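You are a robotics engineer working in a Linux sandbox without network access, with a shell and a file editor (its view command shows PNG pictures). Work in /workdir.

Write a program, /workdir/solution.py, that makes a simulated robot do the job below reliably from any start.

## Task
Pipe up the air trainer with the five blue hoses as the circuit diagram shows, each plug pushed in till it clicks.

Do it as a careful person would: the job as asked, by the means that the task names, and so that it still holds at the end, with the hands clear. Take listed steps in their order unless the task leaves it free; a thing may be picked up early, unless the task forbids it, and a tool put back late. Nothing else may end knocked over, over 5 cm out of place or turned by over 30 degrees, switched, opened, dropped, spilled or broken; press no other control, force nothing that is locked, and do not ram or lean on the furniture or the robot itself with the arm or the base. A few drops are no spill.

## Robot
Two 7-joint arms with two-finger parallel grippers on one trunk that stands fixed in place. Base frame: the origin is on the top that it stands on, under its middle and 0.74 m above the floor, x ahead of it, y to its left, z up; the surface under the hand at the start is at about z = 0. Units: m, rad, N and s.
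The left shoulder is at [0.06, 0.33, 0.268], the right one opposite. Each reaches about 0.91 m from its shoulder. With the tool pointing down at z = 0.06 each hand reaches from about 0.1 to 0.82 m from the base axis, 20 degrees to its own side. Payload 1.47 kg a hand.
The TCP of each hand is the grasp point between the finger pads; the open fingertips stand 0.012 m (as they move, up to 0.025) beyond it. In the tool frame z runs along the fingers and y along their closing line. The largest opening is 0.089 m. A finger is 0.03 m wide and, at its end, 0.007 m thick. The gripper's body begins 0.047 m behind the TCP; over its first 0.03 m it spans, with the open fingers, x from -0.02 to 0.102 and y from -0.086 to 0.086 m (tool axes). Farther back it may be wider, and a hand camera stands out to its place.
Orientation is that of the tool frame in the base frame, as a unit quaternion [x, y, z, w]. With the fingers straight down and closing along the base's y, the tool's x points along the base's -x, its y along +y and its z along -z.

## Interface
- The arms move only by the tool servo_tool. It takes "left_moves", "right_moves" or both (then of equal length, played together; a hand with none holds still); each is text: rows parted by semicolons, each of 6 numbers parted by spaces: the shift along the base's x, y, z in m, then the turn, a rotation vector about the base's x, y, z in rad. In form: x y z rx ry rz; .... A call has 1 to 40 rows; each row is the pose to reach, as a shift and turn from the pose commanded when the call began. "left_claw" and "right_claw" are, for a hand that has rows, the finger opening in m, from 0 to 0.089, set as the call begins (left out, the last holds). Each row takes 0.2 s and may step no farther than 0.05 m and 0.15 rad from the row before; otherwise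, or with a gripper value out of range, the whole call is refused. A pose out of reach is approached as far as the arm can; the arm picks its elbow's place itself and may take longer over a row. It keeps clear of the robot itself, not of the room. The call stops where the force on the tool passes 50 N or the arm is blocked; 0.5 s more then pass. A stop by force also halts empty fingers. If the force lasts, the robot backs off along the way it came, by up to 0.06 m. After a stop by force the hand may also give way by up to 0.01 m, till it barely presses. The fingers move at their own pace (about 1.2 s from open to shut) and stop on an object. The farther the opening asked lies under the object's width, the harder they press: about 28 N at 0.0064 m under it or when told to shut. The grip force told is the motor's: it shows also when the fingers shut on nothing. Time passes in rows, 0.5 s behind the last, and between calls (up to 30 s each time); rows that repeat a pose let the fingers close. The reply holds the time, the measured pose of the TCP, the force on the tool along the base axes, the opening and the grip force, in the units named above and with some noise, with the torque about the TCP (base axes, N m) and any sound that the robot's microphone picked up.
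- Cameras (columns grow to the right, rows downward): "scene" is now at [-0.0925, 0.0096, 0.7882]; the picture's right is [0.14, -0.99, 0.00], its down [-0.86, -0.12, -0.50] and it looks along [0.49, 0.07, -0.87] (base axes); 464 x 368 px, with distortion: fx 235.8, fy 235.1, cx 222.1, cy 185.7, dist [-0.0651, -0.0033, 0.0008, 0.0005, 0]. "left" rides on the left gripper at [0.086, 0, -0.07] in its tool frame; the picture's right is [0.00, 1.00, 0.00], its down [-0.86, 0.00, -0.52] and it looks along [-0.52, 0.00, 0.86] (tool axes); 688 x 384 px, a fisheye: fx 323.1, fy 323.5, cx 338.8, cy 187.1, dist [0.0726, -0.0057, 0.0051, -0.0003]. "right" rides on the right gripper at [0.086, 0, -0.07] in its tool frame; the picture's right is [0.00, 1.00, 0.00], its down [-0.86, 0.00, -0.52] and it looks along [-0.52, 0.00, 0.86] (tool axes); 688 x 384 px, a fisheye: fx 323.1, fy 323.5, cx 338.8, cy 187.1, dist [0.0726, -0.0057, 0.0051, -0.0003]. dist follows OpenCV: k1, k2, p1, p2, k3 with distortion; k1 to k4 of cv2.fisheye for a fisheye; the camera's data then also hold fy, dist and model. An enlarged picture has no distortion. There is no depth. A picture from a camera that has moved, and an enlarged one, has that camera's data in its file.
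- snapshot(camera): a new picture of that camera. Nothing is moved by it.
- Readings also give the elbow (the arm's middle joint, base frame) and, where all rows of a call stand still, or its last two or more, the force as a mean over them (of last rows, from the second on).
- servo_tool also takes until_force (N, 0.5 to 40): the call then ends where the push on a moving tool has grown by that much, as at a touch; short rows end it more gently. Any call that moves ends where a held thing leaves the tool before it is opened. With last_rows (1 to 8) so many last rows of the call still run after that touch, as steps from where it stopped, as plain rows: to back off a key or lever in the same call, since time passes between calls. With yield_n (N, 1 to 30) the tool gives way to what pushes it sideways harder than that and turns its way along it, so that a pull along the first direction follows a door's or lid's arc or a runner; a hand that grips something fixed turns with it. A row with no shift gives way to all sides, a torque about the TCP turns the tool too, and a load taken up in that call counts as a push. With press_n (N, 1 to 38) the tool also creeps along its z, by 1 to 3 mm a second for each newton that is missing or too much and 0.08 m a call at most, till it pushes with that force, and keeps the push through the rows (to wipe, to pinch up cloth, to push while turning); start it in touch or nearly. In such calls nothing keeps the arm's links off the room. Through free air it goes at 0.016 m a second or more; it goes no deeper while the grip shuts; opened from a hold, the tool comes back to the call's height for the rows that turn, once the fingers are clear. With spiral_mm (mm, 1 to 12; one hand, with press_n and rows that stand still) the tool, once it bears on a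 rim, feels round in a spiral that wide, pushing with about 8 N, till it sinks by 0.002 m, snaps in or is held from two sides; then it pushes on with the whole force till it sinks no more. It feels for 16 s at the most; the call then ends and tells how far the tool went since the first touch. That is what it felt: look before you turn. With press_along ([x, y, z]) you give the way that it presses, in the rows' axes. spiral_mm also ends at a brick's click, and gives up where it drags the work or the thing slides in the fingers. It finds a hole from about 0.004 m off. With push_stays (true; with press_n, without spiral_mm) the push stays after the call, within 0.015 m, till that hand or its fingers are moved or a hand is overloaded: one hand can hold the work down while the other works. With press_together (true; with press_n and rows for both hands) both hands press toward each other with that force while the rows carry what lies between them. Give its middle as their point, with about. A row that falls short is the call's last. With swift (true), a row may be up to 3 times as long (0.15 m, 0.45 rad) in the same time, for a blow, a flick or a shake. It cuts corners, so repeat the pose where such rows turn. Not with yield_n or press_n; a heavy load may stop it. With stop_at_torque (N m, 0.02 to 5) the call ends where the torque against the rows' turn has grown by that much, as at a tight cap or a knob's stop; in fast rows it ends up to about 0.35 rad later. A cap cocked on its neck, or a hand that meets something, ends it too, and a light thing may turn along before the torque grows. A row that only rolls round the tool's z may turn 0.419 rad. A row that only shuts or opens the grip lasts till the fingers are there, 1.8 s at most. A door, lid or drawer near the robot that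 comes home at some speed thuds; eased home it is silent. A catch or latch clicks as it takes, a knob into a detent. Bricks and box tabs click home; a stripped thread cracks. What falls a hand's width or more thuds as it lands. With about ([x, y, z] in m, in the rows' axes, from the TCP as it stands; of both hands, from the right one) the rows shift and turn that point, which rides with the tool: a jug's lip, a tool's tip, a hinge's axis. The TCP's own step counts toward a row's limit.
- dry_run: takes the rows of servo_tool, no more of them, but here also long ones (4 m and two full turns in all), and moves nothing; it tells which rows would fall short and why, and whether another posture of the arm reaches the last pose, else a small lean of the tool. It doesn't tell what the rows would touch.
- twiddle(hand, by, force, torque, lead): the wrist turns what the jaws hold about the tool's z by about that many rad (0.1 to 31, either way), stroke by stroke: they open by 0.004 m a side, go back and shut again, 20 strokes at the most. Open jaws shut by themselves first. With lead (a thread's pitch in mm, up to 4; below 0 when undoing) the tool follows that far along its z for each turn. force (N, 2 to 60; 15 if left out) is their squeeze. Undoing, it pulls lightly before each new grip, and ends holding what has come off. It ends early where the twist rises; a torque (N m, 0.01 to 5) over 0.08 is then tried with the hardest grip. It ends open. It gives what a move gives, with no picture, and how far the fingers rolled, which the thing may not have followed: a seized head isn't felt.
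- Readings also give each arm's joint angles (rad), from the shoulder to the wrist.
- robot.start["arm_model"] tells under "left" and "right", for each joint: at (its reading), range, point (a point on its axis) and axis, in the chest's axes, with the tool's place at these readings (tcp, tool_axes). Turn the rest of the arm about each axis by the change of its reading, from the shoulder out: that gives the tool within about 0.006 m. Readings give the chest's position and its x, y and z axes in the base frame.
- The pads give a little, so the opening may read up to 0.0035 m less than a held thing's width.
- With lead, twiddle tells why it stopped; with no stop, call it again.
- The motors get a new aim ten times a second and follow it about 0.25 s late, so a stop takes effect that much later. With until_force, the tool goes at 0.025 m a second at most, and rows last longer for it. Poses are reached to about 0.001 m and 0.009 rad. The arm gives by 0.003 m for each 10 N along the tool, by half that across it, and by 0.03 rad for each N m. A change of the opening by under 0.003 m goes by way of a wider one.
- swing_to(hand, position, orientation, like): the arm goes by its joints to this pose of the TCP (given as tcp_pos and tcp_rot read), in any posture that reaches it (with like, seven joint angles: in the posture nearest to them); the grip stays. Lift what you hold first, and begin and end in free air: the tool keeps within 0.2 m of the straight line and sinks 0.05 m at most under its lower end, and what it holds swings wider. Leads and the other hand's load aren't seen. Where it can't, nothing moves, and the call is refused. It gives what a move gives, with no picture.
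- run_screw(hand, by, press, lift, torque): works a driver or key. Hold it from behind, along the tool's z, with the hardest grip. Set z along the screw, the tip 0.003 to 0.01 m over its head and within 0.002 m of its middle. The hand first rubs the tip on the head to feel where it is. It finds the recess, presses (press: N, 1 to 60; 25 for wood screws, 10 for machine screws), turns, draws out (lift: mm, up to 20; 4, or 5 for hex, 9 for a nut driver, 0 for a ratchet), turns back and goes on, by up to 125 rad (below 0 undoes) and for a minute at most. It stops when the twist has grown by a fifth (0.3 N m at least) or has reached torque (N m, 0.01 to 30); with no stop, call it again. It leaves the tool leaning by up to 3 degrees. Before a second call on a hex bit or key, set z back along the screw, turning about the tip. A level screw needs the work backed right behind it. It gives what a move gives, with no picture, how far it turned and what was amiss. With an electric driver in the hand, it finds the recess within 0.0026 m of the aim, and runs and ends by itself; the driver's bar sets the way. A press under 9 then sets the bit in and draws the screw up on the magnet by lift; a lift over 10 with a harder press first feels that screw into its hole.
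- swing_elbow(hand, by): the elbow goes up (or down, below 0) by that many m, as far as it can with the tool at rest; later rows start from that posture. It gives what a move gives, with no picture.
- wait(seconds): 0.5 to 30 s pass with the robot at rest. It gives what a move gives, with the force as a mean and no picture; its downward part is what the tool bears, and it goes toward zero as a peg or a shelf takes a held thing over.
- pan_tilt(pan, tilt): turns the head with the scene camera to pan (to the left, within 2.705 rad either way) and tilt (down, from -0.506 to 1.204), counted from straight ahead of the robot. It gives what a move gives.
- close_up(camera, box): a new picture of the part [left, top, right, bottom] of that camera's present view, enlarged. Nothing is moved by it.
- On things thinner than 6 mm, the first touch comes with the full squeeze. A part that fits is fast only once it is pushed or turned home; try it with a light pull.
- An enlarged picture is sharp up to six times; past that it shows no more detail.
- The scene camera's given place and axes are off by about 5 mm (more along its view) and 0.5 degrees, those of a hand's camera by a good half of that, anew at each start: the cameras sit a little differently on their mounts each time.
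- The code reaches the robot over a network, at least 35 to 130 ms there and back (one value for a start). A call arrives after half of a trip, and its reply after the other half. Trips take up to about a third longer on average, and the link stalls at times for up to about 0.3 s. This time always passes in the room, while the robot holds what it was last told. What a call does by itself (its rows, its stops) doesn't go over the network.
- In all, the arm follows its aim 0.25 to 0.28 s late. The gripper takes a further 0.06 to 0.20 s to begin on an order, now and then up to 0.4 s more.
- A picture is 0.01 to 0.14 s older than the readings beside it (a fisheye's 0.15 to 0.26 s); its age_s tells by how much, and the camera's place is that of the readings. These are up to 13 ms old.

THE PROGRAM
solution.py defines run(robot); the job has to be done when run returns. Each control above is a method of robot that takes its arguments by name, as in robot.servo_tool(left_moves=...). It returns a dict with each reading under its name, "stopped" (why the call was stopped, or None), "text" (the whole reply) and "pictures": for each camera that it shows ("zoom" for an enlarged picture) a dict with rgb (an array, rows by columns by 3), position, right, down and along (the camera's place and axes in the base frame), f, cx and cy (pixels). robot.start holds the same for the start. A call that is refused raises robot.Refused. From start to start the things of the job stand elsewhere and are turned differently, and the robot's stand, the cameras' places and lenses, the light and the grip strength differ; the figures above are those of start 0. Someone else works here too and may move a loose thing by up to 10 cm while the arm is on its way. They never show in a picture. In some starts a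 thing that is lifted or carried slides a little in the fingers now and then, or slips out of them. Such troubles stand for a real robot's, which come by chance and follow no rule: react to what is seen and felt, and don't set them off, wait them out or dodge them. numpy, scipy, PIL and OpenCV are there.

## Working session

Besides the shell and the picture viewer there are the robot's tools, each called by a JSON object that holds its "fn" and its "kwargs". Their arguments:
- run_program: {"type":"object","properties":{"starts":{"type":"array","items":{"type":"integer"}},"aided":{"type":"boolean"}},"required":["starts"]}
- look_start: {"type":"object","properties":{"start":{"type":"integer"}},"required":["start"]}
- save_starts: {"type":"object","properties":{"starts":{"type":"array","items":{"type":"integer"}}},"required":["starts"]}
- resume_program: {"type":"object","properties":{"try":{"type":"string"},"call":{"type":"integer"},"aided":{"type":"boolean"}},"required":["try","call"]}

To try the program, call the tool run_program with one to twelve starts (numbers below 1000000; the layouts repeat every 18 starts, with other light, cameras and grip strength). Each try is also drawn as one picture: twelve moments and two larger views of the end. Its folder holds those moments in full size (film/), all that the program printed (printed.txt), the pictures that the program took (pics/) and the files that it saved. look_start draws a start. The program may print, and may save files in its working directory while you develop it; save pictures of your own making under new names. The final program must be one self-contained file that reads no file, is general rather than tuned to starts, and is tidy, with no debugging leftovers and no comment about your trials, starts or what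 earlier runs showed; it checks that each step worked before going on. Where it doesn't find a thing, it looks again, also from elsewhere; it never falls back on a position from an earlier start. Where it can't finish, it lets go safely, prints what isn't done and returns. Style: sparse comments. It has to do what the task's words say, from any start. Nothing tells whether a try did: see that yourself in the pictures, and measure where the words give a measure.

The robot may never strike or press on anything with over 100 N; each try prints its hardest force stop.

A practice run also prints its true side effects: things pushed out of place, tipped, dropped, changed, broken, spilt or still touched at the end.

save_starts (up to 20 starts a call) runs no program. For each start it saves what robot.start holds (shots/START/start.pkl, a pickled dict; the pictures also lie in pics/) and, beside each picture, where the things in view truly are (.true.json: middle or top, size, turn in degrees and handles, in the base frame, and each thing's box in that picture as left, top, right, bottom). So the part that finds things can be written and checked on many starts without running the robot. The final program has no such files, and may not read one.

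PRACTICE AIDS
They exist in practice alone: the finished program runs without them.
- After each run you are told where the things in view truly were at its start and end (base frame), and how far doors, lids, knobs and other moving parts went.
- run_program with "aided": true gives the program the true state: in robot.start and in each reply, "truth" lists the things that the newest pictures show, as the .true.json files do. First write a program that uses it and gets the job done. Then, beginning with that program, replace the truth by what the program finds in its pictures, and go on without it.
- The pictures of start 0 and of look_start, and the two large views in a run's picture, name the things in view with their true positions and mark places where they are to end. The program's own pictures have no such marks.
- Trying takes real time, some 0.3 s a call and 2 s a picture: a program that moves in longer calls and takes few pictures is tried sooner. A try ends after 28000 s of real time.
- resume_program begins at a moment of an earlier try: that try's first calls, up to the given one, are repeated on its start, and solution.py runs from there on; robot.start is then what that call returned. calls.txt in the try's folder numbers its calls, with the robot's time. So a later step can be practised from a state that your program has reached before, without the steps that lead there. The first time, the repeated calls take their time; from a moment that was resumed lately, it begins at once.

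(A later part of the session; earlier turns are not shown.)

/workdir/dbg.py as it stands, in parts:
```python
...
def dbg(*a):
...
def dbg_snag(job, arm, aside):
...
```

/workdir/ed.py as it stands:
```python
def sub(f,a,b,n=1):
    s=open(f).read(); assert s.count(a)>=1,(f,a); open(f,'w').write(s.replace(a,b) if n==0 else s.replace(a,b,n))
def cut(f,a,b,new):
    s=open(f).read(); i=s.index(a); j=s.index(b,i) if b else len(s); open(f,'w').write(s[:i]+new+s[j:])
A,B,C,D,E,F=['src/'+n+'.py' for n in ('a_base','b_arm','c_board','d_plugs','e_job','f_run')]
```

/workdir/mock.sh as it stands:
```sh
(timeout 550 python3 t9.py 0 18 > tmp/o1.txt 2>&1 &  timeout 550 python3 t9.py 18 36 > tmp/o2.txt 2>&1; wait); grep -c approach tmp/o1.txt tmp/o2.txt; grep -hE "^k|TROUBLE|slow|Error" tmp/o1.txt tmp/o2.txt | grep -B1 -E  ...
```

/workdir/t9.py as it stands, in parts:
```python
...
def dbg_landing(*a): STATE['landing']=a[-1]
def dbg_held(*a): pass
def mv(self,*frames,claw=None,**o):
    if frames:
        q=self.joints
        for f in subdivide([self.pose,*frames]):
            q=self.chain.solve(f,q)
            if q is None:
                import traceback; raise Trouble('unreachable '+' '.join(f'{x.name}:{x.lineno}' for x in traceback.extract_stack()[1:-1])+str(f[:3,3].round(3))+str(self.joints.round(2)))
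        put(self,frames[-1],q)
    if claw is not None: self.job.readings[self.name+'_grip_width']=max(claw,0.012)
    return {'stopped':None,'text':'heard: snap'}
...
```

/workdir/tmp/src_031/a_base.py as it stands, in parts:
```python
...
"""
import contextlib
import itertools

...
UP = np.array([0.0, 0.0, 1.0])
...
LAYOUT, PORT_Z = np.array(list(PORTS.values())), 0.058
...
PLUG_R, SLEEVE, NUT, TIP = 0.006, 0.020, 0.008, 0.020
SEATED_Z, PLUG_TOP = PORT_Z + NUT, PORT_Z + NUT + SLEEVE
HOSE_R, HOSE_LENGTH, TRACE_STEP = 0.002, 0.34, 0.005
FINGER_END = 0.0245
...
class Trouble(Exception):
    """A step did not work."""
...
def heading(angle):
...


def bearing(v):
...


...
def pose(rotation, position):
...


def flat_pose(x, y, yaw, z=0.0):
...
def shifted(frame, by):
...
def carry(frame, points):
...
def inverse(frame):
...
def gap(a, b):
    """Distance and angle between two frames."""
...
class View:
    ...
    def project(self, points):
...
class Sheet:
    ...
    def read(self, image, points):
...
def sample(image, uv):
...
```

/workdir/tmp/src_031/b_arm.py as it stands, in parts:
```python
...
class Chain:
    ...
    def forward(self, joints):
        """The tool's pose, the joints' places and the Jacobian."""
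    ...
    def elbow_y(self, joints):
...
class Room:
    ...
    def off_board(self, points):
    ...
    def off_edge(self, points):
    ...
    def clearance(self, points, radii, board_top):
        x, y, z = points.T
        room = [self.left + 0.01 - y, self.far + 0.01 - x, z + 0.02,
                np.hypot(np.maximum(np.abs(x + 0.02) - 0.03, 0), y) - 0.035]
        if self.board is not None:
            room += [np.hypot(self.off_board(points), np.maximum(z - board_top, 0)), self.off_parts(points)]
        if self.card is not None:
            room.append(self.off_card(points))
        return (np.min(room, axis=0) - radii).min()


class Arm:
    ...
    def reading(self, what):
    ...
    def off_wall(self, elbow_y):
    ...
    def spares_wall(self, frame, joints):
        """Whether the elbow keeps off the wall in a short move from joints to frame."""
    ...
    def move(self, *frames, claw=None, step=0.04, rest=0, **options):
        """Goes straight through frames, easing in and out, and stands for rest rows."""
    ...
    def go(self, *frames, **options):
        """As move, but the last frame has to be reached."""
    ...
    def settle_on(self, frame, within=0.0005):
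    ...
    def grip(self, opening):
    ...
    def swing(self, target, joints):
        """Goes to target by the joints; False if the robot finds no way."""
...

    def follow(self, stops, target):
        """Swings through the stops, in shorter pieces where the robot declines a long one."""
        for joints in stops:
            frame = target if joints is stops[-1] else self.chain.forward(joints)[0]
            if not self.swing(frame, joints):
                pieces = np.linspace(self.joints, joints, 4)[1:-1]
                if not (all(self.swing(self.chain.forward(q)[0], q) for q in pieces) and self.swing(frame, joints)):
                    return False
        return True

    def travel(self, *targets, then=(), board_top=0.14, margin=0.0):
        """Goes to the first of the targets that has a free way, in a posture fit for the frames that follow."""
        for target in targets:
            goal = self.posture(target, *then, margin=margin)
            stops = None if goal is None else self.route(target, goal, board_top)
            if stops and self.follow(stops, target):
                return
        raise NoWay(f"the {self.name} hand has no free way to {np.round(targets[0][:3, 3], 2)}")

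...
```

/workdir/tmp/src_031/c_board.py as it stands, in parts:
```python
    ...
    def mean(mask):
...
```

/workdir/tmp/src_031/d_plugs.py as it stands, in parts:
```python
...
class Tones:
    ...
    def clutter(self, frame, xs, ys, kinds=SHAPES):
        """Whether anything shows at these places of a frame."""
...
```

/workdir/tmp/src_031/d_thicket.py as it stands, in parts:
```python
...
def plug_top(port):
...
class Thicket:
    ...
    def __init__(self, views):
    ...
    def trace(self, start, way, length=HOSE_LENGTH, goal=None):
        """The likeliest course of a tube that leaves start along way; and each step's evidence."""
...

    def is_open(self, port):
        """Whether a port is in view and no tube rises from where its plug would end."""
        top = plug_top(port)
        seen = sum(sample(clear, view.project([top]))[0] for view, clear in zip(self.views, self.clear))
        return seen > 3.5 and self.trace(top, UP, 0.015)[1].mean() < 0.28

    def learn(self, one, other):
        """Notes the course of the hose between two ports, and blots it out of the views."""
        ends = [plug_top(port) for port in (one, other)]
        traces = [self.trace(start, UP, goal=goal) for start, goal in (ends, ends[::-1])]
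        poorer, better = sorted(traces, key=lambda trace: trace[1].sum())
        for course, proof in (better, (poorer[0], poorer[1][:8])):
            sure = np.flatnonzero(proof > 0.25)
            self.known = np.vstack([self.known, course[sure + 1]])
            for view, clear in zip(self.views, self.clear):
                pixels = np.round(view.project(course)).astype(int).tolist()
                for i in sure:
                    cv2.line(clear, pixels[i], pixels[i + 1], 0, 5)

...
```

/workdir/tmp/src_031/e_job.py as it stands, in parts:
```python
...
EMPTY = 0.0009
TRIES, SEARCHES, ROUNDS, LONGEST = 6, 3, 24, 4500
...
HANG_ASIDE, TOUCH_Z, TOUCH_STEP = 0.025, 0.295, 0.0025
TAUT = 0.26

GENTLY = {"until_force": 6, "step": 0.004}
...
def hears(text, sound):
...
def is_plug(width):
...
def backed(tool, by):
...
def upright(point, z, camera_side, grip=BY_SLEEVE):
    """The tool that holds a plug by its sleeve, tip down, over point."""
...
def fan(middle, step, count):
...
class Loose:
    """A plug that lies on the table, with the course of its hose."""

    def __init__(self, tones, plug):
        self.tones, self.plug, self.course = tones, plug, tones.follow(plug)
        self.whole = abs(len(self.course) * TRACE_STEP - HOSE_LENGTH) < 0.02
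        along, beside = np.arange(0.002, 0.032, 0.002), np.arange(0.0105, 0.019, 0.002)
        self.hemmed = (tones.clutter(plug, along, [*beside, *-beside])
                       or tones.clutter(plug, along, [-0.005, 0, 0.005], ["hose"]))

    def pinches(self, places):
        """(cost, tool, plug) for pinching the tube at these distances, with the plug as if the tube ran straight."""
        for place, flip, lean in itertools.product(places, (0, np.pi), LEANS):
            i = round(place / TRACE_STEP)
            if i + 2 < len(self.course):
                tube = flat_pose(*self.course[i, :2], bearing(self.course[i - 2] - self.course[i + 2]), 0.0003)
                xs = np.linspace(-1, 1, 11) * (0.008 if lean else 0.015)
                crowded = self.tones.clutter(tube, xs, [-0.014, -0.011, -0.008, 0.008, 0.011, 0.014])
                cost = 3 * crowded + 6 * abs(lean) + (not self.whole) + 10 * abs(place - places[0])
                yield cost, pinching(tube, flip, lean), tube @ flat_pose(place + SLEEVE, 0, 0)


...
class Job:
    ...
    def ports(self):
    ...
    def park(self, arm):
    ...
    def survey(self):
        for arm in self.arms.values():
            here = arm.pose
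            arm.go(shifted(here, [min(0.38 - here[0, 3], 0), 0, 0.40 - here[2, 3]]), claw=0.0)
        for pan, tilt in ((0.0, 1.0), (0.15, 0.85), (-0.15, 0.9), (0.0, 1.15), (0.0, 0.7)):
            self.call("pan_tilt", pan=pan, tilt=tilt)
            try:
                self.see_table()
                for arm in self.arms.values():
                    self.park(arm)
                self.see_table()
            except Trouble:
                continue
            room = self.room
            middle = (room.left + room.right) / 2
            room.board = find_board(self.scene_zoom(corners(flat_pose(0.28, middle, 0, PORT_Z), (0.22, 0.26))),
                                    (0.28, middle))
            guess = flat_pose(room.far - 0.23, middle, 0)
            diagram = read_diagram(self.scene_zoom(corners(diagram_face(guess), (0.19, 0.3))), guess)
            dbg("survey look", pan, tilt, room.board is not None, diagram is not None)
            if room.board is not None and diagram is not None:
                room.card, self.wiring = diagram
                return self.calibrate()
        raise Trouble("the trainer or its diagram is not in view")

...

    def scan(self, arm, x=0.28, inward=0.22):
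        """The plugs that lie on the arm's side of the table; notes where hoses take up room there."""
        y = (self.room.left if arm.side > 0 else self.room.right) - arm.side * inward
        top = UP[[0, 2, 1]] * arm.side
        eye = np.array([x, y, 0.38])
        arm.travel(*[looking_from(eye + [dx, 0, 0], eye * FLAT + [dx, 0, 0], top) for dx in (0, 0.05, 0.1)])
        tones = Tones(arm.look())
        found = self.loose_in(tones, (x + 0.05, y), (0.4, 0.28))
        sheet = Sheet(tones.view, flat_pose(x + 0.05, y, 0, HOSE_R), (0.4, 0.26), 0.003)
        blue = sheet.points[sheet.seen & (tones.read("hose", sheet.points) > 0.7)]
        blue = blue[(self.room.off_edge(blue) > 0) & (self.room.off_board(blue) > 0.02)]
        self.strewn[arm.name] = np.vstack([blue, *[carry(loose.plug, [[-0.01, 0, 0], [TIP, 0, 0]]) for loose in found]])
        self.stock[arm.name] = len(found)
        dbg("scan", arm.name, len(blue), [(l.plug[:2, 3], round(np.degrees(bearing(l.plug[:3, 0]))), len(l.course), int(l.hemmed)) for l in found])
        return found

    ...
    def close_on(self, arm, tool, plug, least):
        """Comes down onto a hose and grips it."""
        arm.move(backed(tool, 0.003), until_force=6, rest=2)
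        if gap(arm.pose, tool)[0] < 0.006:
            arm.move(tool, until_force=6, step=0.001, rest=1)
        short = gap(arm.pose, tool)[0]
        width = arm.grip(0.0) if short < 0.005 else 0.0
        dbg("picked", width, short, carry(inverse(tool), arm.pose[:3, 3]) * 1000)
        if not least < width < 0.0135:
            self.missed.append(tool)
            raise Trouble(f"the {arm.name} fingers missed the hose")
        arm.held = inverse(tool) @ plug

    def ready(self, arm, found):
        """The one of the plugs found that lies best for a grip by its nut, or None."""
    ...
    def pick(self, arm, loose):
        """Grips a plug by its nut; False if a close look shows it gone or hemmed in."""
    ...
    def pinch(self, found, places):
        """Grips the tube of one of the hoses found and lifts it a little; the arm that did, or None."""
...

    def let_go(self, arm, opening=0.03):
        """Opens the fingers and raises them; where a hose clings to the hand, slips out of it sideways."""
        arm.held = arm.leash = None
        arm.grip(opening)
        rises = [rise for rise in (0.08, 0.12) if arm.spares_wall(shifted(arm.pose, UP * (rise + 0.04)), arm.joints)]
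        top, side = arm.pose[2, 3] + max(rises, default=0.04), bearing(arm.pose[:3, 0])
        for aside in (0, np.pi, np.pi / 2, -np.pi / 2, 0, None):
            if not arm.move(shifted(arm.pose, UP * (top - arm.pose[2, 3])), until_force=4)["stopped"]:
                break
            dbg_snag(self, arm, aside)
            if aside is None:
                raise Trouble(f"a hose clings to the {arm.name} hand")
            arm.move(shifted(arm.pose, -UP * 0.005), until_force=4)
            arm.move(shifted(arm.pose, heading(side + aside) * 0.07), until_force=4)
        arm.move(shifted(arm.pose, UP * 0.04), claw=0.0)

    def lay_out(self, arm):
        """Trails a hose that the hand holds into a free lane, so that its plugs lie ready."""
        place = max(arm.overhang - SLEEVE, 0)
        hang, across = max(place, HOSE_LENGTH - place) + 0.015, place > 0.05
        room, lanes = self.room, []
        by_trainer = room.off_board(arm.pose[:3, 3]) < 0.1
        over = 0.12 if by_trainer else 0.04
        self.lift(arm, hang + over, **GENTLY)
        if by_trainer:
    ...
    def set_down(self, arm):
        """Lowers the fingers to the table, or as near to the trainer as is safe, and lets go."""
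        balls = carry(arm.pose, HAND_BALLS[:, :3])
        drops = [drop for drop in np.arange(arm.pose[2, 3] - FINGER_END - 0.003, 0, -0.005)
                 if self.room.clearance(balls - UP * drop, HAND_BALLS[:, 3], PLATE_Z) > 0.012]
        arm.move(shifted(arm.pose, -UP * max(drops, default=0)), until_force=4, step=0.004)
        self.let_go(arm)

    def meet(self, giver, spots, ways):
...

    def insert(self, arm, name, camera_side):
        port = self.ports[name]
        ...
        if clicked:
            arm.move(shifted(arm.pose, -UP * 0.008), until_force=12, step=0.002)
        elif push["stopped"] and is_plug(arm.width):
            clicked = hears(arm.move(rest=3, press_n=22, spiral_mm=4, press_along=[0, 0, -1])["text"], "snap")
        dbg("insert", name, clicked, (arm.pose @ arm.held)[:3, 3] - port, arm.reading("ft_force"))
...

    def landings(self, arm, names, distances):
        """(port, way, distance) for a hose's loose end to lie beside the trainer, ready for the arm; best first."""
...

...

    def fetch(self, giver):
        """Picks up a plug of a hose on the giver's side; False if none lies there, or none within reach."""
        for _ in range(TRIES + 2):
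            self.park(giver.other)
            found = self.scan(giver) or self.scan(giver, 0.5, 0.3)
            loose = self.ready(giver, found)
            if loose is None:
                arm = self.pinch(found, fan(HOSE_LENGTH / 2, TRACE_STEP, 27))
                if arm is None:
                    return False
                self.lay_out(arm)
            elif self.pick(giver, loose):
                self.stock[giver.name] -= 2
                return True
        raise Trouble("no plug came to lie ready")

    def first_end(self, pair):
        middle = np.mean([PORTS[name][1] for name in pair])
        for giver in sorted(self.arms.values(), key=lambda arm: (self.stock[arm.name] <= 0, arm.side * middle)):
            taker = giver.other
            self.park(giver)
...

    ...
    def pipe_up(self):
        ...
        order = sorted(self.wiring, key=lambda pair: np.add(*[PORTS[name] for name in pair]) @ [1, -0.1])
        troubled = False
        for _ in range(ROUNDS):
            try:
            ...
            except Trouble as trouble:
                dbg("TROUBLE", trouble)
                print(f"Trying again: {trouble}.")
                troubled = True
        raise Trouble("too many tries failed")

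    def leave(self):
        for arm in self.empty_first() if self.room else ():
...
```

```bash
cd /workdir; cat > e1.py <<'EOF'
exec(open('ed.py').read())
T='src/d_thicket.py'
cut(T,'    def is_open(self, port):','    def learn(','''    def is_open(self, port):
        """Whether the far side of a port's blue rim shows, and no tube rises from where its plug would end."""
        rims = []
        for view, blue, clear in zip(self.views, self.blue, self.clear):
            rim = view.project([port + heading(bearing(port - view.eye) + aside) * 0.0055 for aside in (-0.4, 0, 0.4)])
            if sample(clear, rim).min() > 0.9:
                rims.append(sample(blue, rim).mean())
        return len(rims) > 3 and np.percentile(rims, 25) - self.trace(plug_top(port), UP, 0.015)[1].mean() > 0.15

''')
# let go
cut(E,'    def let_go(','    def lay_out(','''    def let_go(self, arm, opening=0.03):
        """Opens the fingers and shuts them above any arch of a hose; where one clings, slips out of it sideways."""
        arm.held = arm.leash = None
        top = FINGER_END + ARCH + PLUG_TOP * (self.room.off_board(arm.pose[:3, 3]) < 0.1)
        for aside in (0, np.pi, np.pi / 2, -np.pi / 2, 0):
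            arm.grip(opening)
            rises = [shifted(arm.pose, UP * by) for by in np.linspace(max(top - arm.pose[2, 3], 0.02), 0.02, 6)]
            raised = next((frame for frame in rises if arm.spares_wall(frame, arm.joints)), rises[-1])
            if not arm.move(raised, until_force=4)["stopped"]:
                if arm.grip(0.0) < EMPTY:
                    return
                dbg("CAUGHT", arm.width)
                arm.grip(opening)
            dbg_snag(self, arm, aside)
            arm.move(shifted(arm.pose, -UP * 0.005), until_force=4)
            arm.move(shifted(arm.pose, heading(bearing(arm.pose[:3, 0]) + aside) * 0.07), until_force=4)
        raise Trouble(f"a hose clings to the {arm.name} hand")

''')
sub(E,'TAUT = 0.26\n','TAUT, ARCH = 0.26, 0.19\n')
sub(E,'''> 0.01:
                self.let_go(arm)''','''> 0.01:
                self.let_go(arm, min(arm.width + 0.008, 0.03))''')
# insert
cut(E,'    def insert(','    def landings(','''    def push_in(self, arm, port, camera_side):
        """Pushes the held plug down into a port, feeling for the mouth if need be; whether it clicked."""
        push = arm.move(upright(port, SEATED_Z - 0.006, camera_side, arm.held), until_force=14, step=0.004)
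        dbg_push("pushed", arm, port, push)
        for _ in range(2):
            if hears(push["text"], "snap") or not is_plug(arm.width):
                break
            height = (arm.pose @ arm.held)[2, 3]
            if height > SEATED_Z + 0.007:
                push = arm.move(rest=3, press_n=22, spiral_mm=4, press_along=[0, 0, -1])
            elif height > SEATED_Z - 0.004:
                push = arm.move(shifted(arm.pose, -UP * 0.01), until_force=22, step=0.002)
            dbg_push("again", arm, port, push)
        return hears(push["text"], "snap")

    def insert(self, arm, name, camera_side):
        port = self.ports[name]
        hover = upright(port, PORT_Z + TIP + 0.008, camera_side, arm.held)
        for _ in range(3):
            arm.go(hover, rest=2)
            arm.settle_on(hover)
            if self.push_in(arm, port, camera_side):
                dbg_push("insert " + name, arm, port, arm.move(shifted(arm.pose, -UP * 0.008), until_force=12, step=0.002))
                self.plugged.add(name)
                self.anchor = name if self.anchor is None else None
                return self.let_go(arm, 0.024)
            arm.move(shifted(arm.pose, UP * 0.03), step=0.01)
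            if not is_plug(arm.width):
                break
        self.searches = 1
        raise Trouble(f"the plug did not click into {name}")

''')
sub(E,'''                dbg_push("insert " + name, arm, port, arm.move(shifted(arm.pose, -UP * 0.008), until_force=12, step=0.002))
''','''                arm.move(shifted(arm.pose, -UP * 0.008), until_force=12, step=0.002)
                dbg_push("insert " + name, arm, port, None)
''')
# close_on
sub(E,'''        arm.move(backed(tool, 0.003), until_force=6, rest=2)
        if gap(arm.pose, tool)[0] < 0.006:
            arm.move(tool, until_force=6, step=0.001, rest=1)
''','''        touched = arm.move(backed(tool, 0.003), until_force=6, rest=2)["stopped"]
        if gap(arm.pose, tool)[0] < (0.006 if touched else 0.015):
            arm.move(tool, until_force=6, step=0.001, rest=1)
''')
# walls
sub(B,'[self.left + 0.01 - y, self.far + 0.01 - x,','[self.left - y, self.far - x,')
cut(B,'    def follow(self, stops','    def travel(','''    def follow(self, stops, target):
        """Swings through the stops; in shorter pieces by the wall, or where the robot declines a long one."""
        for joints in stops:
            frame = target if joints is stops[-1] else self.chain.forward(joints)[0]
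            pieces = np.linspace(self.joints, joints, 4)[1:-1]
            tight = min(self.off_wall(self.chain.elbow_y(q)) for q in pieces) < 0.04
            if (tight and np.abs(joints - self.joints).max() > 2) or not self.swing(frame, joints):
                if not (all(self.swing(self.chain.forward(q)[0], q) for q in pieces) and self.swing(frame, joints)):
                    return False
        return True

''')
# pinches clear of plugs and edges; hoses at an edge first
sub(E,'''    def __init__(self, tones, plug):
        self.tones, self.plug, self.course = tones, plug, tones.follow(plug)
''','''    def __init__(self, room, tones, plug, all_plugs):
        self.room, self.tones, self.plug, self.course = room, tones, plug, tones.follow(plug)
        self.all_plugs = np.vstack([carry(other, [[-SLEEVE, 0, 0], [0, 0, 0], [TIP, 0, 0]]) for other in all_plugs])
''')
sub(E,'''            if i + 2 < len(self.course):
                tube = flat_pose(*self.course[i, :2], bearing(self.course[i - 2] - self.course[i + 2]), 0.0003)
                xs = np.linspace(-1, 1, 11) * (0.008 if lean else 0.015)
                crowded = self.tones.clutter(tube, xs, [-0.014, -0.011, -0.008, 0.008, 0.011, 0.014])
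                cost = 3 * crowded + 6 * abs(lean)''','''            if i + 2 < len(self.course) and self.room.off_edge(self.course[i]) > 0.015:
                tube = flat_pose(*self.course[i, :2], bearing(self.course[i - 2] - self.course[i + 2]), 0.0003)
                xs = np.linspace(-1, 1, 11) * (0.008 if lean else 0.015)
                crowded = self.tones.clutter(tube, xs, [-0.014, -0.011, -0.008, 0.008, 0.011, 0.014])
                by_plug = np.all(np.abs(carry(inverse(tube), self.all_plugs)) < 0.024, axis=1).any()
                cost = 3 * crowded + 5 * by_plug + 6 * abs(lean)''')
cut(E,'        room = self.room\n        found = [Loose(','    def scan(','''        room = self.room
        plugs = [plug for plug in tones.plugs(spot, half)
                 if room.off_board(plug[:3, 3]) > 0 and room.off_edge(plug[:3, 3]) > -0.03]
        found = [Loose(room, tones, plug, plugs) for plug in plugs]
        return [loose for loose in found if len(loose.course) > 5]

''')
cut(E,'    def fetch(','    def first_end(','''    def fetch(self, giver):
        """Picks up a plug on the giver's side, first of a hose that may slide off the table; False if none is in reach."""
        for _ in range(TRIES + 3):
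            self.park(giver.other)
            found = self.scan(giver) or self.scan(giver, 0.5, 0.3)
            for group in ([loose for loose in found if self.room.off_edge(loose.course).min() < 0.01], found):
                loose = self.ready(giver, group)
                arm = giver if loose else self.pinch(group, fan(HOSE_LENGTH / 2, TRACE_STEP, 27))
                if arm is not None:
                    break
            else:
                return False
            if loose is None:
                self.lay_out(arm)
            elif self.pick(giver, loose):
                self.stock[giver.name] -= 2
                return True
        raise Trouble("no plug came to lie ready")

''')
# give up when the same thing keeps failing
sub(E,'''        troubled = False
        for _ in range(ROUNDS):''','''        troubled, setbacks = False, collections.Counter()
        for _ in range(ROUNDS):''')
sub(E,'''                dbg("TROUBLE", trouble)
''','''                dbg("TROUBLE", trouble)
                setback = (str(trouble), len(self.plugged))
                setbacks[setback] += 1
                if setbacks[setback] > 3:
                    raise
''')
sub(A,'import contextlib\n','import collections\nimport contextlib\n')
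open('dbg.py','a').write('''def dbg_push(what, arm, port, push):
    text = "" if push is None or what == "pushed" else " ".join(l for l in push["text"].split("\\n") if not l.startswith(("left", "right", "time", "chest", "head")))[:0]
    dbg(what, arm.name, ((arm.pose @ arm.held)[:3, 3] - port) * 1000, arm.reading("ft_force"), "Q", arm.joints.round(2), arm.reading("torque"))
''')
EOF
python3 e1.py && ./build.sh && bash mock.sh
```

```text
tmp/o1.txt:1
tmp/o2.txt:1
k 0 0.69 [0.346 0.055] -0.3
NameError: name 'dbg_push' is not defined
k 18 0.69 [0.305 0.075] -0.34
NameError: name 'dbg_push' is not defined
2 0.28/0.0
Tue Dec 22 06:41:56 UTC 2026
```

```bash
cd /workdir; python3 - <<'EOF'
exec(open('ed.py').read())
sub('t9.py',"def dbg_held(*a): pass","def dbg_held(*a): pass\ndbg_push=dbg_snag=dbg_held")
sub('t9.py',"=max(claw,0.012)","=0 if claw==0 and 'let_go' in [sys._getframe(i).f_code.co_name for i in range(4)] else max(claw,0.012)")
EOF
bash mock.sh
```

```text
tmp/o1.txt:89
tmp/o2.txt:90
k 7 0.58 [0.197 0.004] 0.18
  TROUBLE wall [np.float64(-0.004032098229764136), 'connect first_end insert let_go']
k 8 0.57 [ 0.165 -0.035] 0.32
  TROUBLE ('supply P2', 'button valve P') there is no room for the hose's loose end
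  slow 70
  slow 15
  slow 6
--
k 19 0.49 [ 0.247 -0.125] 0.18
  slow 5
--
k 22 0.49 [ 0.312 -0.142] -0.21
  TROUBLE ('cylinder B', 'main valve B') unreachable connect:692 second_end:684 insert:539 let_go:390 mv2:36[ 0.373 -0.226  0.3  ][ 0.95  0.9  -0.    1.13  0.31  1.31  0.93]
--
k 25 0.47 [ 0.278 -0.151] 0.1
  TROUBLE ('cylinder A', 'main valve A') there is no room to pass the plug
  slow 6
  TROUBLE ('cylinder B', 'main valve B') the left hand has no free way to [ 0.29 -0.27  0.22]
  slow 5
--
k 29 0.46 [ 0.28  -0.131] 0.13
  slow 6
  TROUBLE ('supply P1', 'main valve P') the left hand has no free way to [0.49 0.17 0.11]
  TROUBLE ('cylinder A', 'main valve A') there is no room to pass the plug
1 0.25/-0.0 1 0.25/0.0 8 0.28/-0.0 1 0.28/-0.35 163 0.28/0.0 4 0.28/0.35 1 0.28/0.7
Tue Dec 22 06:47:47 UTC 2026
```

{"fn": "run_program", "kwargs": {"starts": [66,67,68,69,70,71,76,77,79,80,82,75]}}

```text
start 66: the program ran to its end; ended at 1142 s after 536 calls; force stops 0; side effects: none; picture: runs/032_start66/film.png
truly, at the start (base frame, m): air hose middle [0.463, 0.453, 0.003]; hose plug middle [0.359, 0.461, 0.006], turned 76.0 degrees; hose plug middle [0.368, 0.496, 0.006], turned -105.0 degrees; air hose middle [0.37, 0.394, 0.003]; hose plug middle [0.269, 0.419, 0.006], turned 67.0 degrees; hose plug middle [0.283, 0.452, 0.006], turned -114.0 degrees; air hose middle [0.291, -0.494, 0.005]; hose plug middle [0.186, -0.515, 0.006], turned -88.0 degrees; hose plug middle [0.194, -0.436, 0.006], turned -111.0 degrees; air hose middle [0.281, -0.531, 0.003]; hose plug middle [0.211, -0.605, 0.006], turned 121.0 degrees; hose plug middle [0.178, -0.568, 0.006], turned -61.0 degrees; air hose middle [0.569, -0.502, 0.003]; hose plug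 middle [0.504, -0.421, 0.006], turned 29.0 degrees; hose plug middle [0.535, -0.404, 0.006], turned -151.0 degrees; circuit diagram middle [0.607, 0.006, 0.133], turned -88.0 degrees
truly, at the end (base frame, m): air hose middle [0.323, -0.17, 0.089]; hose plug middle [0.296, -0.14, 0.067], turned -74.0 degrees; hose plug middle [0.381, -0.117, 0.066], turned 134.0 degrees; air hose middle [0.365, -0.009, 0.084]; hose plug middle [0.421, 0.028, 0.066], turned -167.0 degrees; hose plug middle [0.31, -0.092, 0.066], turned -80.0 degrees; air hose middle [0.358, 0.034, 0.074]; hose plug middle [0.323, -0.044, 0.066], turned -105.0 degrees; hose plug middle [0.363, 0.101, 0.066], turned 51.0 degrees; air hose middle [0.307, 0.061, 0.073]; hose plug middle [0.314, 0.114, 0.066], turned 46.0 degrees; hose plug middle [0.268, 0.038, 0.066], turned 105.0 degrees; air hose middle [0.279, 0.04, 0.076]; hose plug middle [0.256, -0.005, 0.066], turned 164.0 degrees; hose plug middle [0.336, 0.004, 0.067], turned 70.0 degrees
truly, parts that move: red air button slides from 0 (shut) to 3 (open) mm: -0 at the start, -0 to -0 on the way, -0 at the end
All five hoses have clicked in at both ends.

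start 67: the program ran to its end; ended at 1155 s after 553 calls; force stops 0; side effects: none; picture: runs/032_start67/film.png
truly, at the start (base frame, m): air hose middle [0.539, 0.578, 0.003]; hose plug middle [0.435, 0.57, 0.006], turned 84.0 degrees; hose plug middle [0.438, 0.606, 0.006], turned -96.0 degrees; air hose middle [0.467, 0.475, 0.003]; hose plug middle [0.363, 0.483, 0.006], turned 76.0 degrees; hose plug middle [0.372, 0.518, 0.006], turned -104.0 degrees; air hose middle [0.373, -0.443, 0.003]; hose plug middle [0.27, -0.457, 0.006], turned 88.0 degrees; hose plug middle [0.272, -0.421, 0.006], turned -92.0 degrees; air hose middle [0.475, -0.472, 0.004]; hose plug middle [0.383, -0.525, 0.006], turned 110.0 degrees; hose plug middle [0.374, -0.487, 0.006], turned 104.0 degrees; air hose middle [0.612, -0.323, 0.003]; hose plug middle [0.588, -0.221, 0.006], turned 4.0 degrees; hose plug middle [0.624, -0.219, 0.006], turned -176.0 degrees; red air button middle [0.24, 0.04, 0.052], slid to -0.0 (shut 0.0, open 0.003)
truly, at the end (base frame, m): air hose middle [0.325, -0.044, 0.078]; hose plug middle [0.311, -0.026, 0.066], turned -42.0 degrees; hose plug middle [0.392, 0.009, 0.066], turned 111.0 degrees; air hose middle [0.361, 0.103, 0.072]; hose plug middle [0.413, 0.157, 0.066], turned -156.0 degrees; hose plug middle [0.318, 0.024, 0.066], turned -73.0 degrees; air hose middle [0.28, 0.159, 0.073]; hose plug middle [0.297, 0.229, 0.066], turned 27.0 degrees; hose plug middle [0.26, 0.148, 0.066], turned 142.0 degrees; air hose middle [0.266, 0.161, 0.105]; hose plug middle [0.254, 0.104, 0.066], turned -160.0 degrees; hose plug middle [0.332, 0.123, 0.066], turned 93.0 degrees; air hose middle [0.333, 0.134, 0.087];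 hose plug middle [0.325, 0.073, 0.066], turned -68.0 degrees; hose plug middle [0.346, 0.222, 0.066], turned -152.0 degrees
truly, parts that move: red air button slides from 0 (shut) to 3 (open) mm: -0 at the start, -0 to -0 on the way, -0 at the end
Trying again: the right hand ended 0.230 m and 0.01 rad short (stopped in row 9 (right hand): the held thing left the tool; the commanded pose is now the measured one).
All five hoses have clicked in at both ends.

start 68: the program ran to its end; ended at 1152 s after 567 calls; force stops 0; side effects: none; picture: runs/032_start68/film.png
truly, at the start (base frame, m): air hose middle [0.337, 0.362, 0.003]; hose plug middle [0.239, 0.397, 0.006], turned 61.0 degrees; hose plug middle [0.257, 0.428, 0.006], turned -119.0 degrees; air hose middle [0.517, 0.363, 0.003]; hose plug middle [0.414, 0.343, 0.007], turned -140.0 degrees; hose plug middle [0.414, 0.38, 0.006], turned -90.0 degrees; air hose middle [0.334, -0.597, 0.004]; hose plug middle [0.23, -0.619, 0.006], turned 86.0 degrees; hose plug middle [0.232, -0.583, 0.006], turned -94.0 degrees; air hose middle [0.415, -0.616, 0.003]; hose plug middle [0.331, -0.676, 0.006], turned 116.0 degrees; hose plug middle [0.315, -0.643, 0.006], turned -63.0 degrees; air hose middle [0.546, -0.438, 0.003]; hose plug middle [0.513, -0.339, 0.006], turned 9.0 degrees; hose plug middle [0.548, -0.333, 0.006], turned -172.0 degrees; circuit diagram middle [0.616, -0.058, 0.133], turned -89.0 degrees
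truly, at the end (base frame, m): air hose middle [0.328, -0.267, 0.079]; hose plug middle [0.314, -0.255, 0.066], turned -26.0 degrees; hose plug middle [0.386, -0.204, 0.066], turned 140.0 degrees; air hose middle [0.337, -0.11, 0.092]; hose plug middle [0.375, -0.055, 0.066], turned -147.0 degrees; hose plug middle [0.311, -0.205, 0.066], turned -63.0 degrees; air hose middle [0.325, -0.071, 0.086]; hose plug middle [0.307, -0.155, 0.066], turned -121.0 degrees; hose plug middle [0.296, -0.005, 0.066], turned 141.0 degrees; air hose middle [0.243, -0.09, 0.08]; hose plug middle [0.246, -0.009, 0.066], turned 39.0 degrees; hose plug middle [0.227, -0.096, 0.066], turned 154.0 degrees; air hose middle [0.244, -0.09, 0.103]; hose plug middle [0.303, -0.105, 0.066], turned 92.0 degrees; hose plug middle [0.231, -0.141, 0.066], turned 156.0 degrees; red air button middle [0.231, -0.206, 0.052], slid to -0.0 (shut 0.0, open 0.003)
truly, parts that move: red air button slides from 0 (shut) to 3 (open) mm: -0 at the start, -0 to -0 on the way, -0 at the end
All five hoses have clicked in at both ends.

start 69: the program ran to its end; ended at 1062 s after 511 calls; force stops 0; side effects: none; picture: runs/032_start69/film.png
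truly, at the start (base frame, m): air hose middle [0.461, 0.488, 0.003]; hose plug middle [0.357, 0.475, 0.006], turned 88.0 degrees; hose plug middle [0.359, 0.511, 0.006], turned -93.0 degrees; air hose middle [0.388, 0.414, 0.003]; hose plug middle [0.285, 0.428, 0.006], turned 73.0 degrees; hose plug middle [0.296, 0.462, 0.006], turned -107.0 degrees; air hose middle [0.332, -0.484, 0.003]; hose plug middle [0.23, -0.505, 0.006], turned 91.0 degrees; hose plug middle [0.229, -0.469, 0.006], turned -89.0 degrees; air hose middle [0.394, -0.571, 0.003]; hose plug middle [0.29, -0.571, 0.006], turned 80.0 degrees; hose plug middle [0.296, -0.535, 0.006], turned -100.0 degrees; air hose middle [0.479, -0.363, 0.003]; hose plug middle [0.448, -0.263, 0.006], turned 8.0 degrees; hose plug middle [0.484, -0.259, 0.006], turned -173.0 degrees; circuit diagram middle [0.553, 0.06, 0.133], turned -89.0 degrees
truly, at the end (base frame, m): air hose middle [0.307, -0.137, 0.083]; hose plug middle [0.354, -0.065, 0.066], turned -47.0 degrees; hose plug middle [0.288, -0.123, 0.066], turned 161.0 degrees; air hose middle [0.331, -0.021, 0.086]; hose plug middle [0.279, -0.074, 0.066], turned -57.0 degrees; hose plug middle [0.326, 0.082, 0.066], turned 160.0 degrees; air hose middle [0.241, 0.018, 0.091]; hose plug middle [0.261, 0.025, 0.066], turned 75.0 degrees; hose plug middle [0.192, -0.019, 0.067], turned -138.0 degrees; air hose middle [0.163, 0.045, 0.073]; hose plug middle [0.193, 0.113, 0.066], turned 44.0 degrees; hose plug middle [0.184, 0.025, 0.066], turned 161.0 degrees; air hose middle [0.27, 0.058, 0.073]; hose plug middle [0.27, -0.025, 0.066], turned -77.0 degrees; hose plug middle [0.242, 0.123, 0.066], turned 51.0 degrees
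truly, parts that move: red air button slides from 0 (shut) to 3 (open) mm: -0 at the start, -0 to -0 on the way, -0 at the end
All five hoses have clicked in at both ends.

start 70: the program ran to its end; ended at 1207 s after 552 calls; force stops 0; side effects: none; picture: runs/032_start70/film.png
truly, at the start (base frame, m): air hose middle [0.415, 0.602, 0.003]; hose plug middle [0.317, 0.566, 0.006], turned 101.0 degrees; hose plug middle [0.31, 0.601, 0.006], turned -79.0 degrees; air hose middle [0.467, 0.458, 0.003]; hose plug middle [0.365, 0.478, 0.006], turned 69.0 degrees; hose plug middle [0.378, 0.512, 0.006], turned -111.0 degrees; air hose middle [0.347, -0.381, 0.003]; hose plug middle [0.264, -0.444, 0.006], turned 117.0 degrees; hose plug middle [0.247, -0.412, 0.006], turned -63.0 degrees; air hose middle [0.359, -0.537, 0.003]; hose plug middle [0.255, -0.53, 0.006], turned 76.0 degrees; hose plug middle [0.263, -0.495, 0.006], turned -104.0 degrees; air hose middle [0.485, -0.332, 0.003]; hose plug middle [0.497, -0.228, 0.006], turned -16.0 degrees; hose plug middle [0.532, -0.238, 0.006], turned 164.0 degrees; air trainer middle [0.29, 0.04, 0.029], turned -86.0 degrees
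truly, at the end (base frame, m): air hose middle [0.314, -0.088, 0.078]; hose plug middle [0.297, -0.075, 0.066], turned -33.0 degrees; hose plug middle [0.369, -0.025, 0.066], turned 122.0 degrees; air hose middle [0.32, 0.071, 0.082]; hose plug middle [0.359, 0.125, 0.066], turned -176.0 degrees; hose plug middle [0.294, -0.025, 0.066], turned -63.0 degrees; air hose middle [0.301, 0.105, 0.073]; hose plug middle [0.291, 0.025, 0.066], turned -86.0 degrees; hose plug middle [0.28, 0.174, 0.066], turned 39.0 degrees; air hose middle [0.222, 0.085, 0.09]; hose plug middle [0.23, 0.171, 0.066], turned 33.0 degrees; hose plug middle [0.211, 0.085, 0.066], turned 157.0 degrees; air hose middle [0.254, 0.08, 0.104]; hose plug middle [0.287, 0.075, 0.066], turned 81.0 degrees; hose plug middle [0.215, 0.04, 0.067], turned -175.0 degrees
truly, parts that move: red air button slides from 0 (shut) to 3 (open) mm: -0 at the start, -0 to -0 on the way, -0 at the end
All five hoses have clicked in at both ends.

start 71: the program ran to its end; ended at 1416 s after 653 calls; force stops 0; side effects: none; picture: runs/032_start71/film.png
truly, at the start (base frame, m): air hose middle [0.335, 0.557, 0.003]; hose plug middle [0.241, 0.513, 0.006], turned -76.0 degrees; hose plug middle [0.231, 0.547, 0.006], turned -75.0 degrees; air hose middle [0.253, 0.492, 0.003]; hose plug middle [0.168, 0.49, 0.006], turned 113.0 degrees; air hose middle [0.228, -0.409, 0.003]; hose plug middle [0.131, -0.447, 0.006], turned 101.0 degrees; hose plug middle [0.124, -0.411, 0.006], turned -79.0 degrees; air hose middle [0.369, -0.532, 0.003]; hose plug middle [0.277, -0.58, 0.006], turned 107.0 degrees; hose plug middle [0.266, -0.545, 0.006], turned -73.0 degrees; air hose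 middle [0.475, -0.406, 0.003]; hose plug middle [0.456, -0.304, 0.006], turned 1.0 degrees; hose plug middle [0.492, -0.303, 0.006], turned -180.0 degrees; circuit diagram middle [0.504, 0.006, 0.133], turned -88.0 degrees; air trainer middle [0.194, -0.044, 0.029], turned -85.0 degrees
truly, at the end (base frame, m): air hose middle [0.257, -0.062, 0.085]; hose plug middle [0.199, -0.109, 0.066], turned -63.0 degrees; hose plug middle [0.263, 0.042, 0.066], turned 154.0 degrees; air hose middle [0.221, -0.115, 0.148]; hose plug middle [0.203, -0.158, 0.066], turned -176.0 degrees; hose plug middle [0.274, -0.108, 0.066], turned -46.0 degrees; air hose middle [0.188, -0.005, 0.086]; hose plug middle [0.184, 0.091, 0.066], turned 51.0 degrees; hose plug middle [0.196, -0.059, 0.066], turned 148.0 degrees; air hose middle [0.078, 0.062, 0.115]; hose plug middle [0.115, 0.0, 0.066], turned -146.0 degrees; hose plug middle [0.134, 0.087, 0.066], turned 102.0 degrees; air hose middle [0.152, -0.012, 0.081]; hose plug middle [0.119, -0.045, 0.066], turned -23.0 degrees; hose plug middle [0.192, -0.009, 0.066], turned -117.0 degrees
truly, parts that move: red air button slides from 0 (shut) to 3 (open) mm: -0 at the start, -0 to -0 on the way, -0 at the end
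All five hoses have clicked in at both ends.

start 76: the program ran to its end; ended at 2153 s after 866 calls; force stops 0; side effects: none; picture: runs/032_start76/film.png
truly, at the start (base frame, m): air hose middle [0.409, 0.445, 0.003]; hose plug middle [0.308, 0.419, 0.006], turned -83.0 degrees; hose plug middle [0.304, 0.456, 0.006], turned -86.0 degrees; air hose middle [0.366, 0.394, 0.004]; hose plug middle [0.274, 0.344, 0.006], turned 109.0 degrees; hose plug middle [0.263, 0.378, 0.006], turned -69.0 degrees; air hose middle [0.233, -0.582, 0.004]; hose plug middle [0.14, -0.611, 0.006], turned 112.0 degrees; hose plug middle [0.126, -0.578, 0.006], turned -68.0 degrees; air hose middle [0.313, -0.533, 0.003]; hose plug middle [0.226, -0.59, 0.006], turned 114.0 degrees; hose plug middle [0.212, -0.557, 0.006], turned -67.0 degrees; air hose middle [0.491, -0.488, 0.003]; hose plug middle [0.5, -0.384, 0.006], turned -15.0 degrees; circuit diagram middle [0.551, -0.127, 0.133], turned -95.0 degrees; air trainer middle [0.284, -0.088, 0.029], turned -84.0 degrees
truly, at the end (base frame, m): air hose middle [0.348, -0.105, 0.086]; hose plug middle [0.291, -0.152, 0.066], turned 113.0 degrees; air hose middle [0.372, -0.266, 0.064]; hose plug middle [0.366, -0.15, 0.066], turned 101.0 degrees; hose plug middle [0.403, -0.382, 0.006], turned -119.0 degrees; air hose middle [0.217, -0.031, 0.071]; air hose middle [0.223, -0.041, 0.1]; hose plug middle [0.281, -0.053, 0.066], turned 89.0 degrees; hose plug middle [0.209, -0.09, 0.066], turned 158.0 degrees; air hose middle [0.27, -0.055, 0.095]; hose plug middle [0.286, -0.103, 0.066], turned -53.0 degrees; hose plug middle [0.271, 0.046, 0.066], turned -149.0 degrees; red air button middle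 [0.211, -0.155, 0.052], slid to -0.0 (shut 0.0, open 0.003)
truly, parts that move: red air button slides from 0 (shut) to 3 (open) mm: -0 at the start, -0 to -0 on the way, -0 at the end
Trying again: the left hand has no free way to [0.48 0.4  0.1 ].
Trying again: there is no room to pass the plug.
Trying again: there is no room to pass the plug.
Trying again: there is no room to pass the plug.
Trying again: the right fingers missed the hose.
Trying again: the hose's loose end did not come to lie ready.
Not done: there is no room to pass the plug. Without a plug: main valve B.

start 77: the program ran to its end; ended at 1273 s after 581 calls; force stops 0; side effects: none; picture: runs/032_start77/film.png
truly, at the start (base frame, m): air hose middle [0.438, 0.543, 0.003]; hose plug middle [0.335, 0.527, 0.006], turned 89.0 degrees; hose plug middle [0.335, 0.563, 0.006], turned -91.0 degrees; air hose middle [0.421, 0.468, 0.003]; hose plug middle [0.32, 0.444, 0.006], turned 94.0 degrees; hose plug middle [0.318, 0.48, 0.006], turned -86.0 degrees; air hose middle [0.233, -0.552, 0.003]; hose plug middle [0.13, -0.538, 0.006], turned 72.0 degrees; hose plug middle [0.141, -0.503, 0.006], turned -108.0 degrees; air hose middle [0.415, -0.599, 0.002]; hose plug middle [0.315, -0.585, 0.006], turned 80.0 degrees; hose plug middle [0.32, -0.548, 0.006], turned 72.0 degrees; air hose middle [0.52, -0.367, 0.003]; hose plug middle [0.497, -0.265, 0.006], turned 3.0 degrees; hose plug middle [0.533, -0.264, 0.006], turned -178.0 degrees; circuit diagram middle [0.56, -0.001, 0.133], turned -91.0 degrees
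truly, at the end (base frame, m): air hose middle [0.247, -0.176, 0.068]; hose plug middle [0.299, -0.14, 0.066], turned 140.0 degrees; hose plug middle [0.215, -0.161, 0.066], turned 69.0 degrees; air hose middle [0.28, -0.023, 0.093]; hose plug middle [0.344, 0.003, 0.066], turned -138.0 degrees; hose plug middle [0.229, -0.113, 0.066], turned -46.0 degrees; air hose middle [0.291, 0.012, 0.085]; hose plug middle [0.289, 0.078, 0.066], turned -129.0 degrees; hose plug middle [0.244, -0.066, 0.066], turned 39.0 degrees; air hose middle [0.205, 0.089, 0.071]; hose plug middle [0.192, 0.019, 0.066], turned -90.0 degrees; hose plug middle [0.241, 0.092, 0.066], turned -134.0 degrees; air hose middle [0.207, 0.02, 0.085]; hose plug middle [0.178, -0.024, 0.066], turned -46.0 degrees; hose plug middle [0.259, -0.018, 0.066], turned -106.0 degrees
truly, parts that move: red air button slides from 0 (shut) to 3 (open) mm: -0 at the start, -0 to -0 on the way, -0 at the end
All five hoses have clicked in at both ends.

start 79: the program ran to its end; ended at 1288 s after 590 calls; force stops 0; side effects: none; picture: runs/032_start79/film.png
truly, at the start (base frame, m): air hose middle [0.221, 0.47, 0.003]; hose plug middle [0.128, 0.518, 0.006], turned 55.0 degrees; hose plug middle [0.15, 0.547, 0.006], turned 52.0 degrees; air hose middle [0.273, 0.466, 0.005]; hose plug middle [0.18, 0.424, 0.006], turned -75.0 degrees; hose plug middle [0.167, 0.454, 0.006], turned 90.0 degrees; air hose middle [0.184, -0.449, 0.003]; hose plug middle [0.08, -0.459, 0.006], turned 86.0 degrees; hose plug middle [0.083, -0.423, 0.006], turned -94.0 degrees; air hose middle [0.185, -0.579, 0.003]; hose plug middle [0.08, -0.584, 0.006], turned 83.0 degrees; hose plug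 middle [0.085, -0.548, 0.006], turned -97.0 degrees; air hose middle [0.461, -0.398, 0.003]; hose plug middle [0.453, -0.295, 0.006], turned -5.0 degrees; hose plug middle [0.489, -0.298, 0.006], turned 174.0 degrees; circuit diagram middle [0.503, -0.039, 0.133], turned -88.0 degrees
truly, at the end (base frame, m): air hose middle [0.199, -0.121, 0.08]; hose plug middle [0.269, -0.074, 0.066], turned -69.0 degrees; hose plug middle [0.187, -0.106, 0.066], turned 140.0 degrees; air hose middle [0.24, 0.033, 0.094]; hose plug middle [0.196, -0.056, 0.066], turned 118.0 degrees; hose plug middle [0.294, 0.074, 0.066], turned 21.0 degrees; air hose middle [0.241, 0.068, 0.084]; hose plug middle [0.204, -0.007, 0.066], turned -159.0 degrees; hose plug middle [0.23, 0.141, 0.066], turned 29.0 degrees; air hose middle [0.145, 0.07, 0.088]; hose plug middle [0.18, 0.149, 0.066], turned 27.0 degrees; hose plug middle [0.141, 0.07, 0.066], turned 141.0 degrees; air hose middle [0.168, 0.068, 0.104]; hose plug middle [0.134, 0.025, 0.066], turned -39.0 degrees; hose plug middle [0.213, 0.042, 0.066], turned -117.0 degrees
truly, parts that move: red air button slides from 0 (shut) to 3 (open) mm: -0 at the start, -0 to -0 on the way, -0 at the end
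All five hoses have clicked in at both ends.

start 80: the program ran to its end; ended at 1313 s after 594 calls; force stops 0; side effects: none; picture: runs/032_start80/film.png
truly, at the start (base frame, m): air hose middle [0.397, 0.512, 0.003]; hose plug middle [0.293, 0.511, 0.006], turned -101.0 degrees; hose plug middle [0.299, 0.547, 0.006], turned -100.0 degrees; air hose middle [0.25, 0.499, 0.003]; hose plug middle [0.166, 0.489, 0.006], turned 118.0 degrees; hose plug middle [0.149, 0.521, 0.006], turned -63.0 degrees; air hose middle [0.232, -0.457, 0.003]; hose plug middle [0.13, -0.475, 0.006], turned 90.0 degrees; hose plug middle [0.13, -0.439, 0.006], turned -90.0 degrees; air hose middle [0.377, -0.591, 0.003]; hose plug middle [0.273, -0.588, 0.006], turned 78.0 degrees; hose plug middle [0.281, -0.552, 0.006], turned 79.0 degrees; air hose middle [0.432, -0.411, 0.003]; hose plug middle [0.441, -0.307, 0.006], turned -15.0 degrees; hose plug middle [0.476, -0.317, 0.006], turned 165.0 degrees; circuit diagram middle [0.503, 0.025, 0.133], turned -85.0 degrees
truly, at the end (base frame, m): air hose middle [0.268, 0.024, 0.082]; hose plug middle [0.282, 0.125, 0.066], turned -53.0 degrees; hose plug middle [0.227, -0.029, 0.066], turned 117.0 degrees; air hose middle [0.294, -0.063, 0.08]; hose plug middle [0.302, -0.024, 0.066], turned 111.0 degrees; hose plug middle [0.234, -0.078, 0.066], turned 35.0 degrees; air hose middle [0.202, 0.068, 0.097]; hose plug middle [0.221, 0.021, 0.066], turned -37.0 degrees; hose plug middle [0.201, 0.169, 0.066], turned -146.0 degrees; air hose middle [0.151, 0.085, 0.079]; hose plug middle [0.151, 0.163, 0.066], turned 65.0 degrees; hose plug middle [0.138, 0.076, 0.066], turned 156.0 degrees; air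 hose middle [0.153, 0.097, 0.106]; hose plug middle [0.144, 0.031, 0.066], turned -143.0 degrees; hose plug middle [0.214, 0.071, 0.066], turned 64.0 degrees
truly, parts that move: red air button slides from 0 (shut) to 3 (open) mm: -0 at the start, -0 to -0 on the way, -0 at the end
Trying again: the left fingers missed the hose.
All five hoses have clicked in at both ends.

start 82: the program ran to its end; ended at 1061 s after 509 calls; force stops 0; side effects: none; picture: runs/032_start82/film.png
truly, at the start (base frame, m): air hose middle [0.472, 0.588, 0.004]; hose plug middle [0.372, 0.562, 0.006], turned -79.0 degrees; hose plug middle [0.368, 0.597, 0.006], turned -85.0 degrees; air hose middle [0.37, 0.542, 0.003]; hose plug middle [0.277, 0.497, 0.006], turned 106.0 degrees; hose plug middle [0.267, 0.532, 0.006], turned -74.0 degrees; air hose middle [0.415, -0.361, 0.003]; hose plug middle [0.34, -0.434, 0.006], turned 125.0 degrees; hose plug middle [0.32, -0.404, 0.006], turned -56.0 degrees; air hose middle [0.327, -0.47, 0.003]; hose plug middle [0.243, -0.52, 0.006], turned 127.0 degrees; hose plug middle [0.222, -0.491, 0.006], turned -54.0 degrees; air hose middle [0.546, -0.398, 0.003]; hose plug middle [0.51, -0.3, 0.006], turned 10.0 degrees; hose plug middle [0.546, -0.294, 0.006], turned -170.0 degrees; circuit diagram middle [0.617, 0.021, 0.133], turned -90.0 degrees
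truly, at the end (base frame, m): air hose middle [0.329, -0.045, 0.076]; hose plug middle [0.341, -0.06, 0.067], turned -15.0 degrees; hose plug middle [0.401, 0.004, 0.066], turned 105.0 degrees; air hose middle [0.347, 0.071, 0.072]; hose plug middle [0.359, 0.149, 0.066], turned -133.0 degrees; hose plug middle [0.327, -0.012, 0.066], turned -63.0 degrees; air hose middle [0.311, 0.121, 0.087]; hose plug middle [0.313, 0.036, 0.066], turned -90.0 degrees; hose plug middle [0.271, 0.18, 0.066], turned 34.0 degrees; air hose middle [0.277, 0.014, 0.089]; hose plug middle [0.299, 0.084, 0.066], turned 51.0 degrees; hose plug middle [0.236, 0.034, 0.066], turned 166.0 degrees; air hose middle [0.24, 0.129, 0.07]; hose plug middle [0.223, 0.078, 0.066], turned -76.0 degrees; hose plug middle [0.223, 0.166, 0.066], turned 51.0 degrees
truly, parts that move: red air button slides from 0 (shut) to 3 (open) mm: -0 at the start, -0 to -0 on the way, -0 at the end
All five hoses have clicked in at both ends.

start 75: the program ran to its end; ended at 1298 s after 585 calls; force stops 0; side effects: none; picture: runs/032_start75/film.png
truly, at the start (base frame, m): air hose middle [0.277, 0.558, 0.003]; air hose middle [0.383, 0.511, 0.004]; hose plug middle [0.279, 0.511, 0.006], turned 80.0 degrees; hose plug middle [0.285, 0.547, 0.006], turned 63.0 degrees; air hose middle [0.262, -0.314, 0.003]; hose plug middle [0.177, -0.374, 0.006], turned 116.0 degrees; hose plug middle [0.162, -0.342, 0.006], turned -64.0 degrees; air hose middle [0.366, -0.457, 0.003]; hose plug middle [0.262, -0.451, 0.006], turned 77.0 degrees; hose plug middle [0.27, -0.416, 0.006], turned -103.0 degrees; air hose middle [0.565, -0.358, 0.003]; hose plug middle [0.533, -0.259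, 0.006], turned 8.0 degrees; hose plug middle [0.569, -0.254, 0.006], turned -172.0 degrees; circuit diagram middle [0.605, 0.008, 0.133], turned -90.0 degrees; air trainer middle [0.302, -0.006, 0.029], turned -88.0 degrees; red air button middle [0.224, -0.069, 0.052], slid to -0.0 (shut 0.0, open 0.003)
truly, at the end (base frame, m): air hose middle [0.337, -0.123, 0.069]; hose plug middle [0.379, -0.073, 0.066], turned 128.0 degrees; hose plug middle [0.306, -0.121, 0.066], turned 62.0 degrees; air hose middle [0.362, -0.025, 0.083]; hose plug middle [0.304, -0.071, 0.066], turned -63.0 degrees; hose plug middle [0.373, 0.077, 0.066], turned 125.0 degrees; air hose middle [0.291, 0.03, 0.1]; hose plug middle [0.302, -0.021, 0.066], turned -30.0 degrees; hose plug middle [0.296, 0.129, 0.066], turned -136.0 degrees; air hose middle [0.233, 0.057, 0.109]; hose plug middle [0.226, -0.004, 0.066], turned -145.0 degrees; hose plug middle [0.3, 0.029, 0.066], turned 81.0 degrees; air hose middle [0.237, 0.041, 0.084]; hose plug middle [0.246, 0.127, 0.066], turned 38.0 degrees; hose plug middle [0.225, 0.041, 0.066], turned -177.0 degrees
truly, parts that move: red air button slides from 0 (shut) to 3 (open) mm: -0 at the start, -0 to -0 on the way, -0 at the end
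All five hoses have clicked in at both ends.
```

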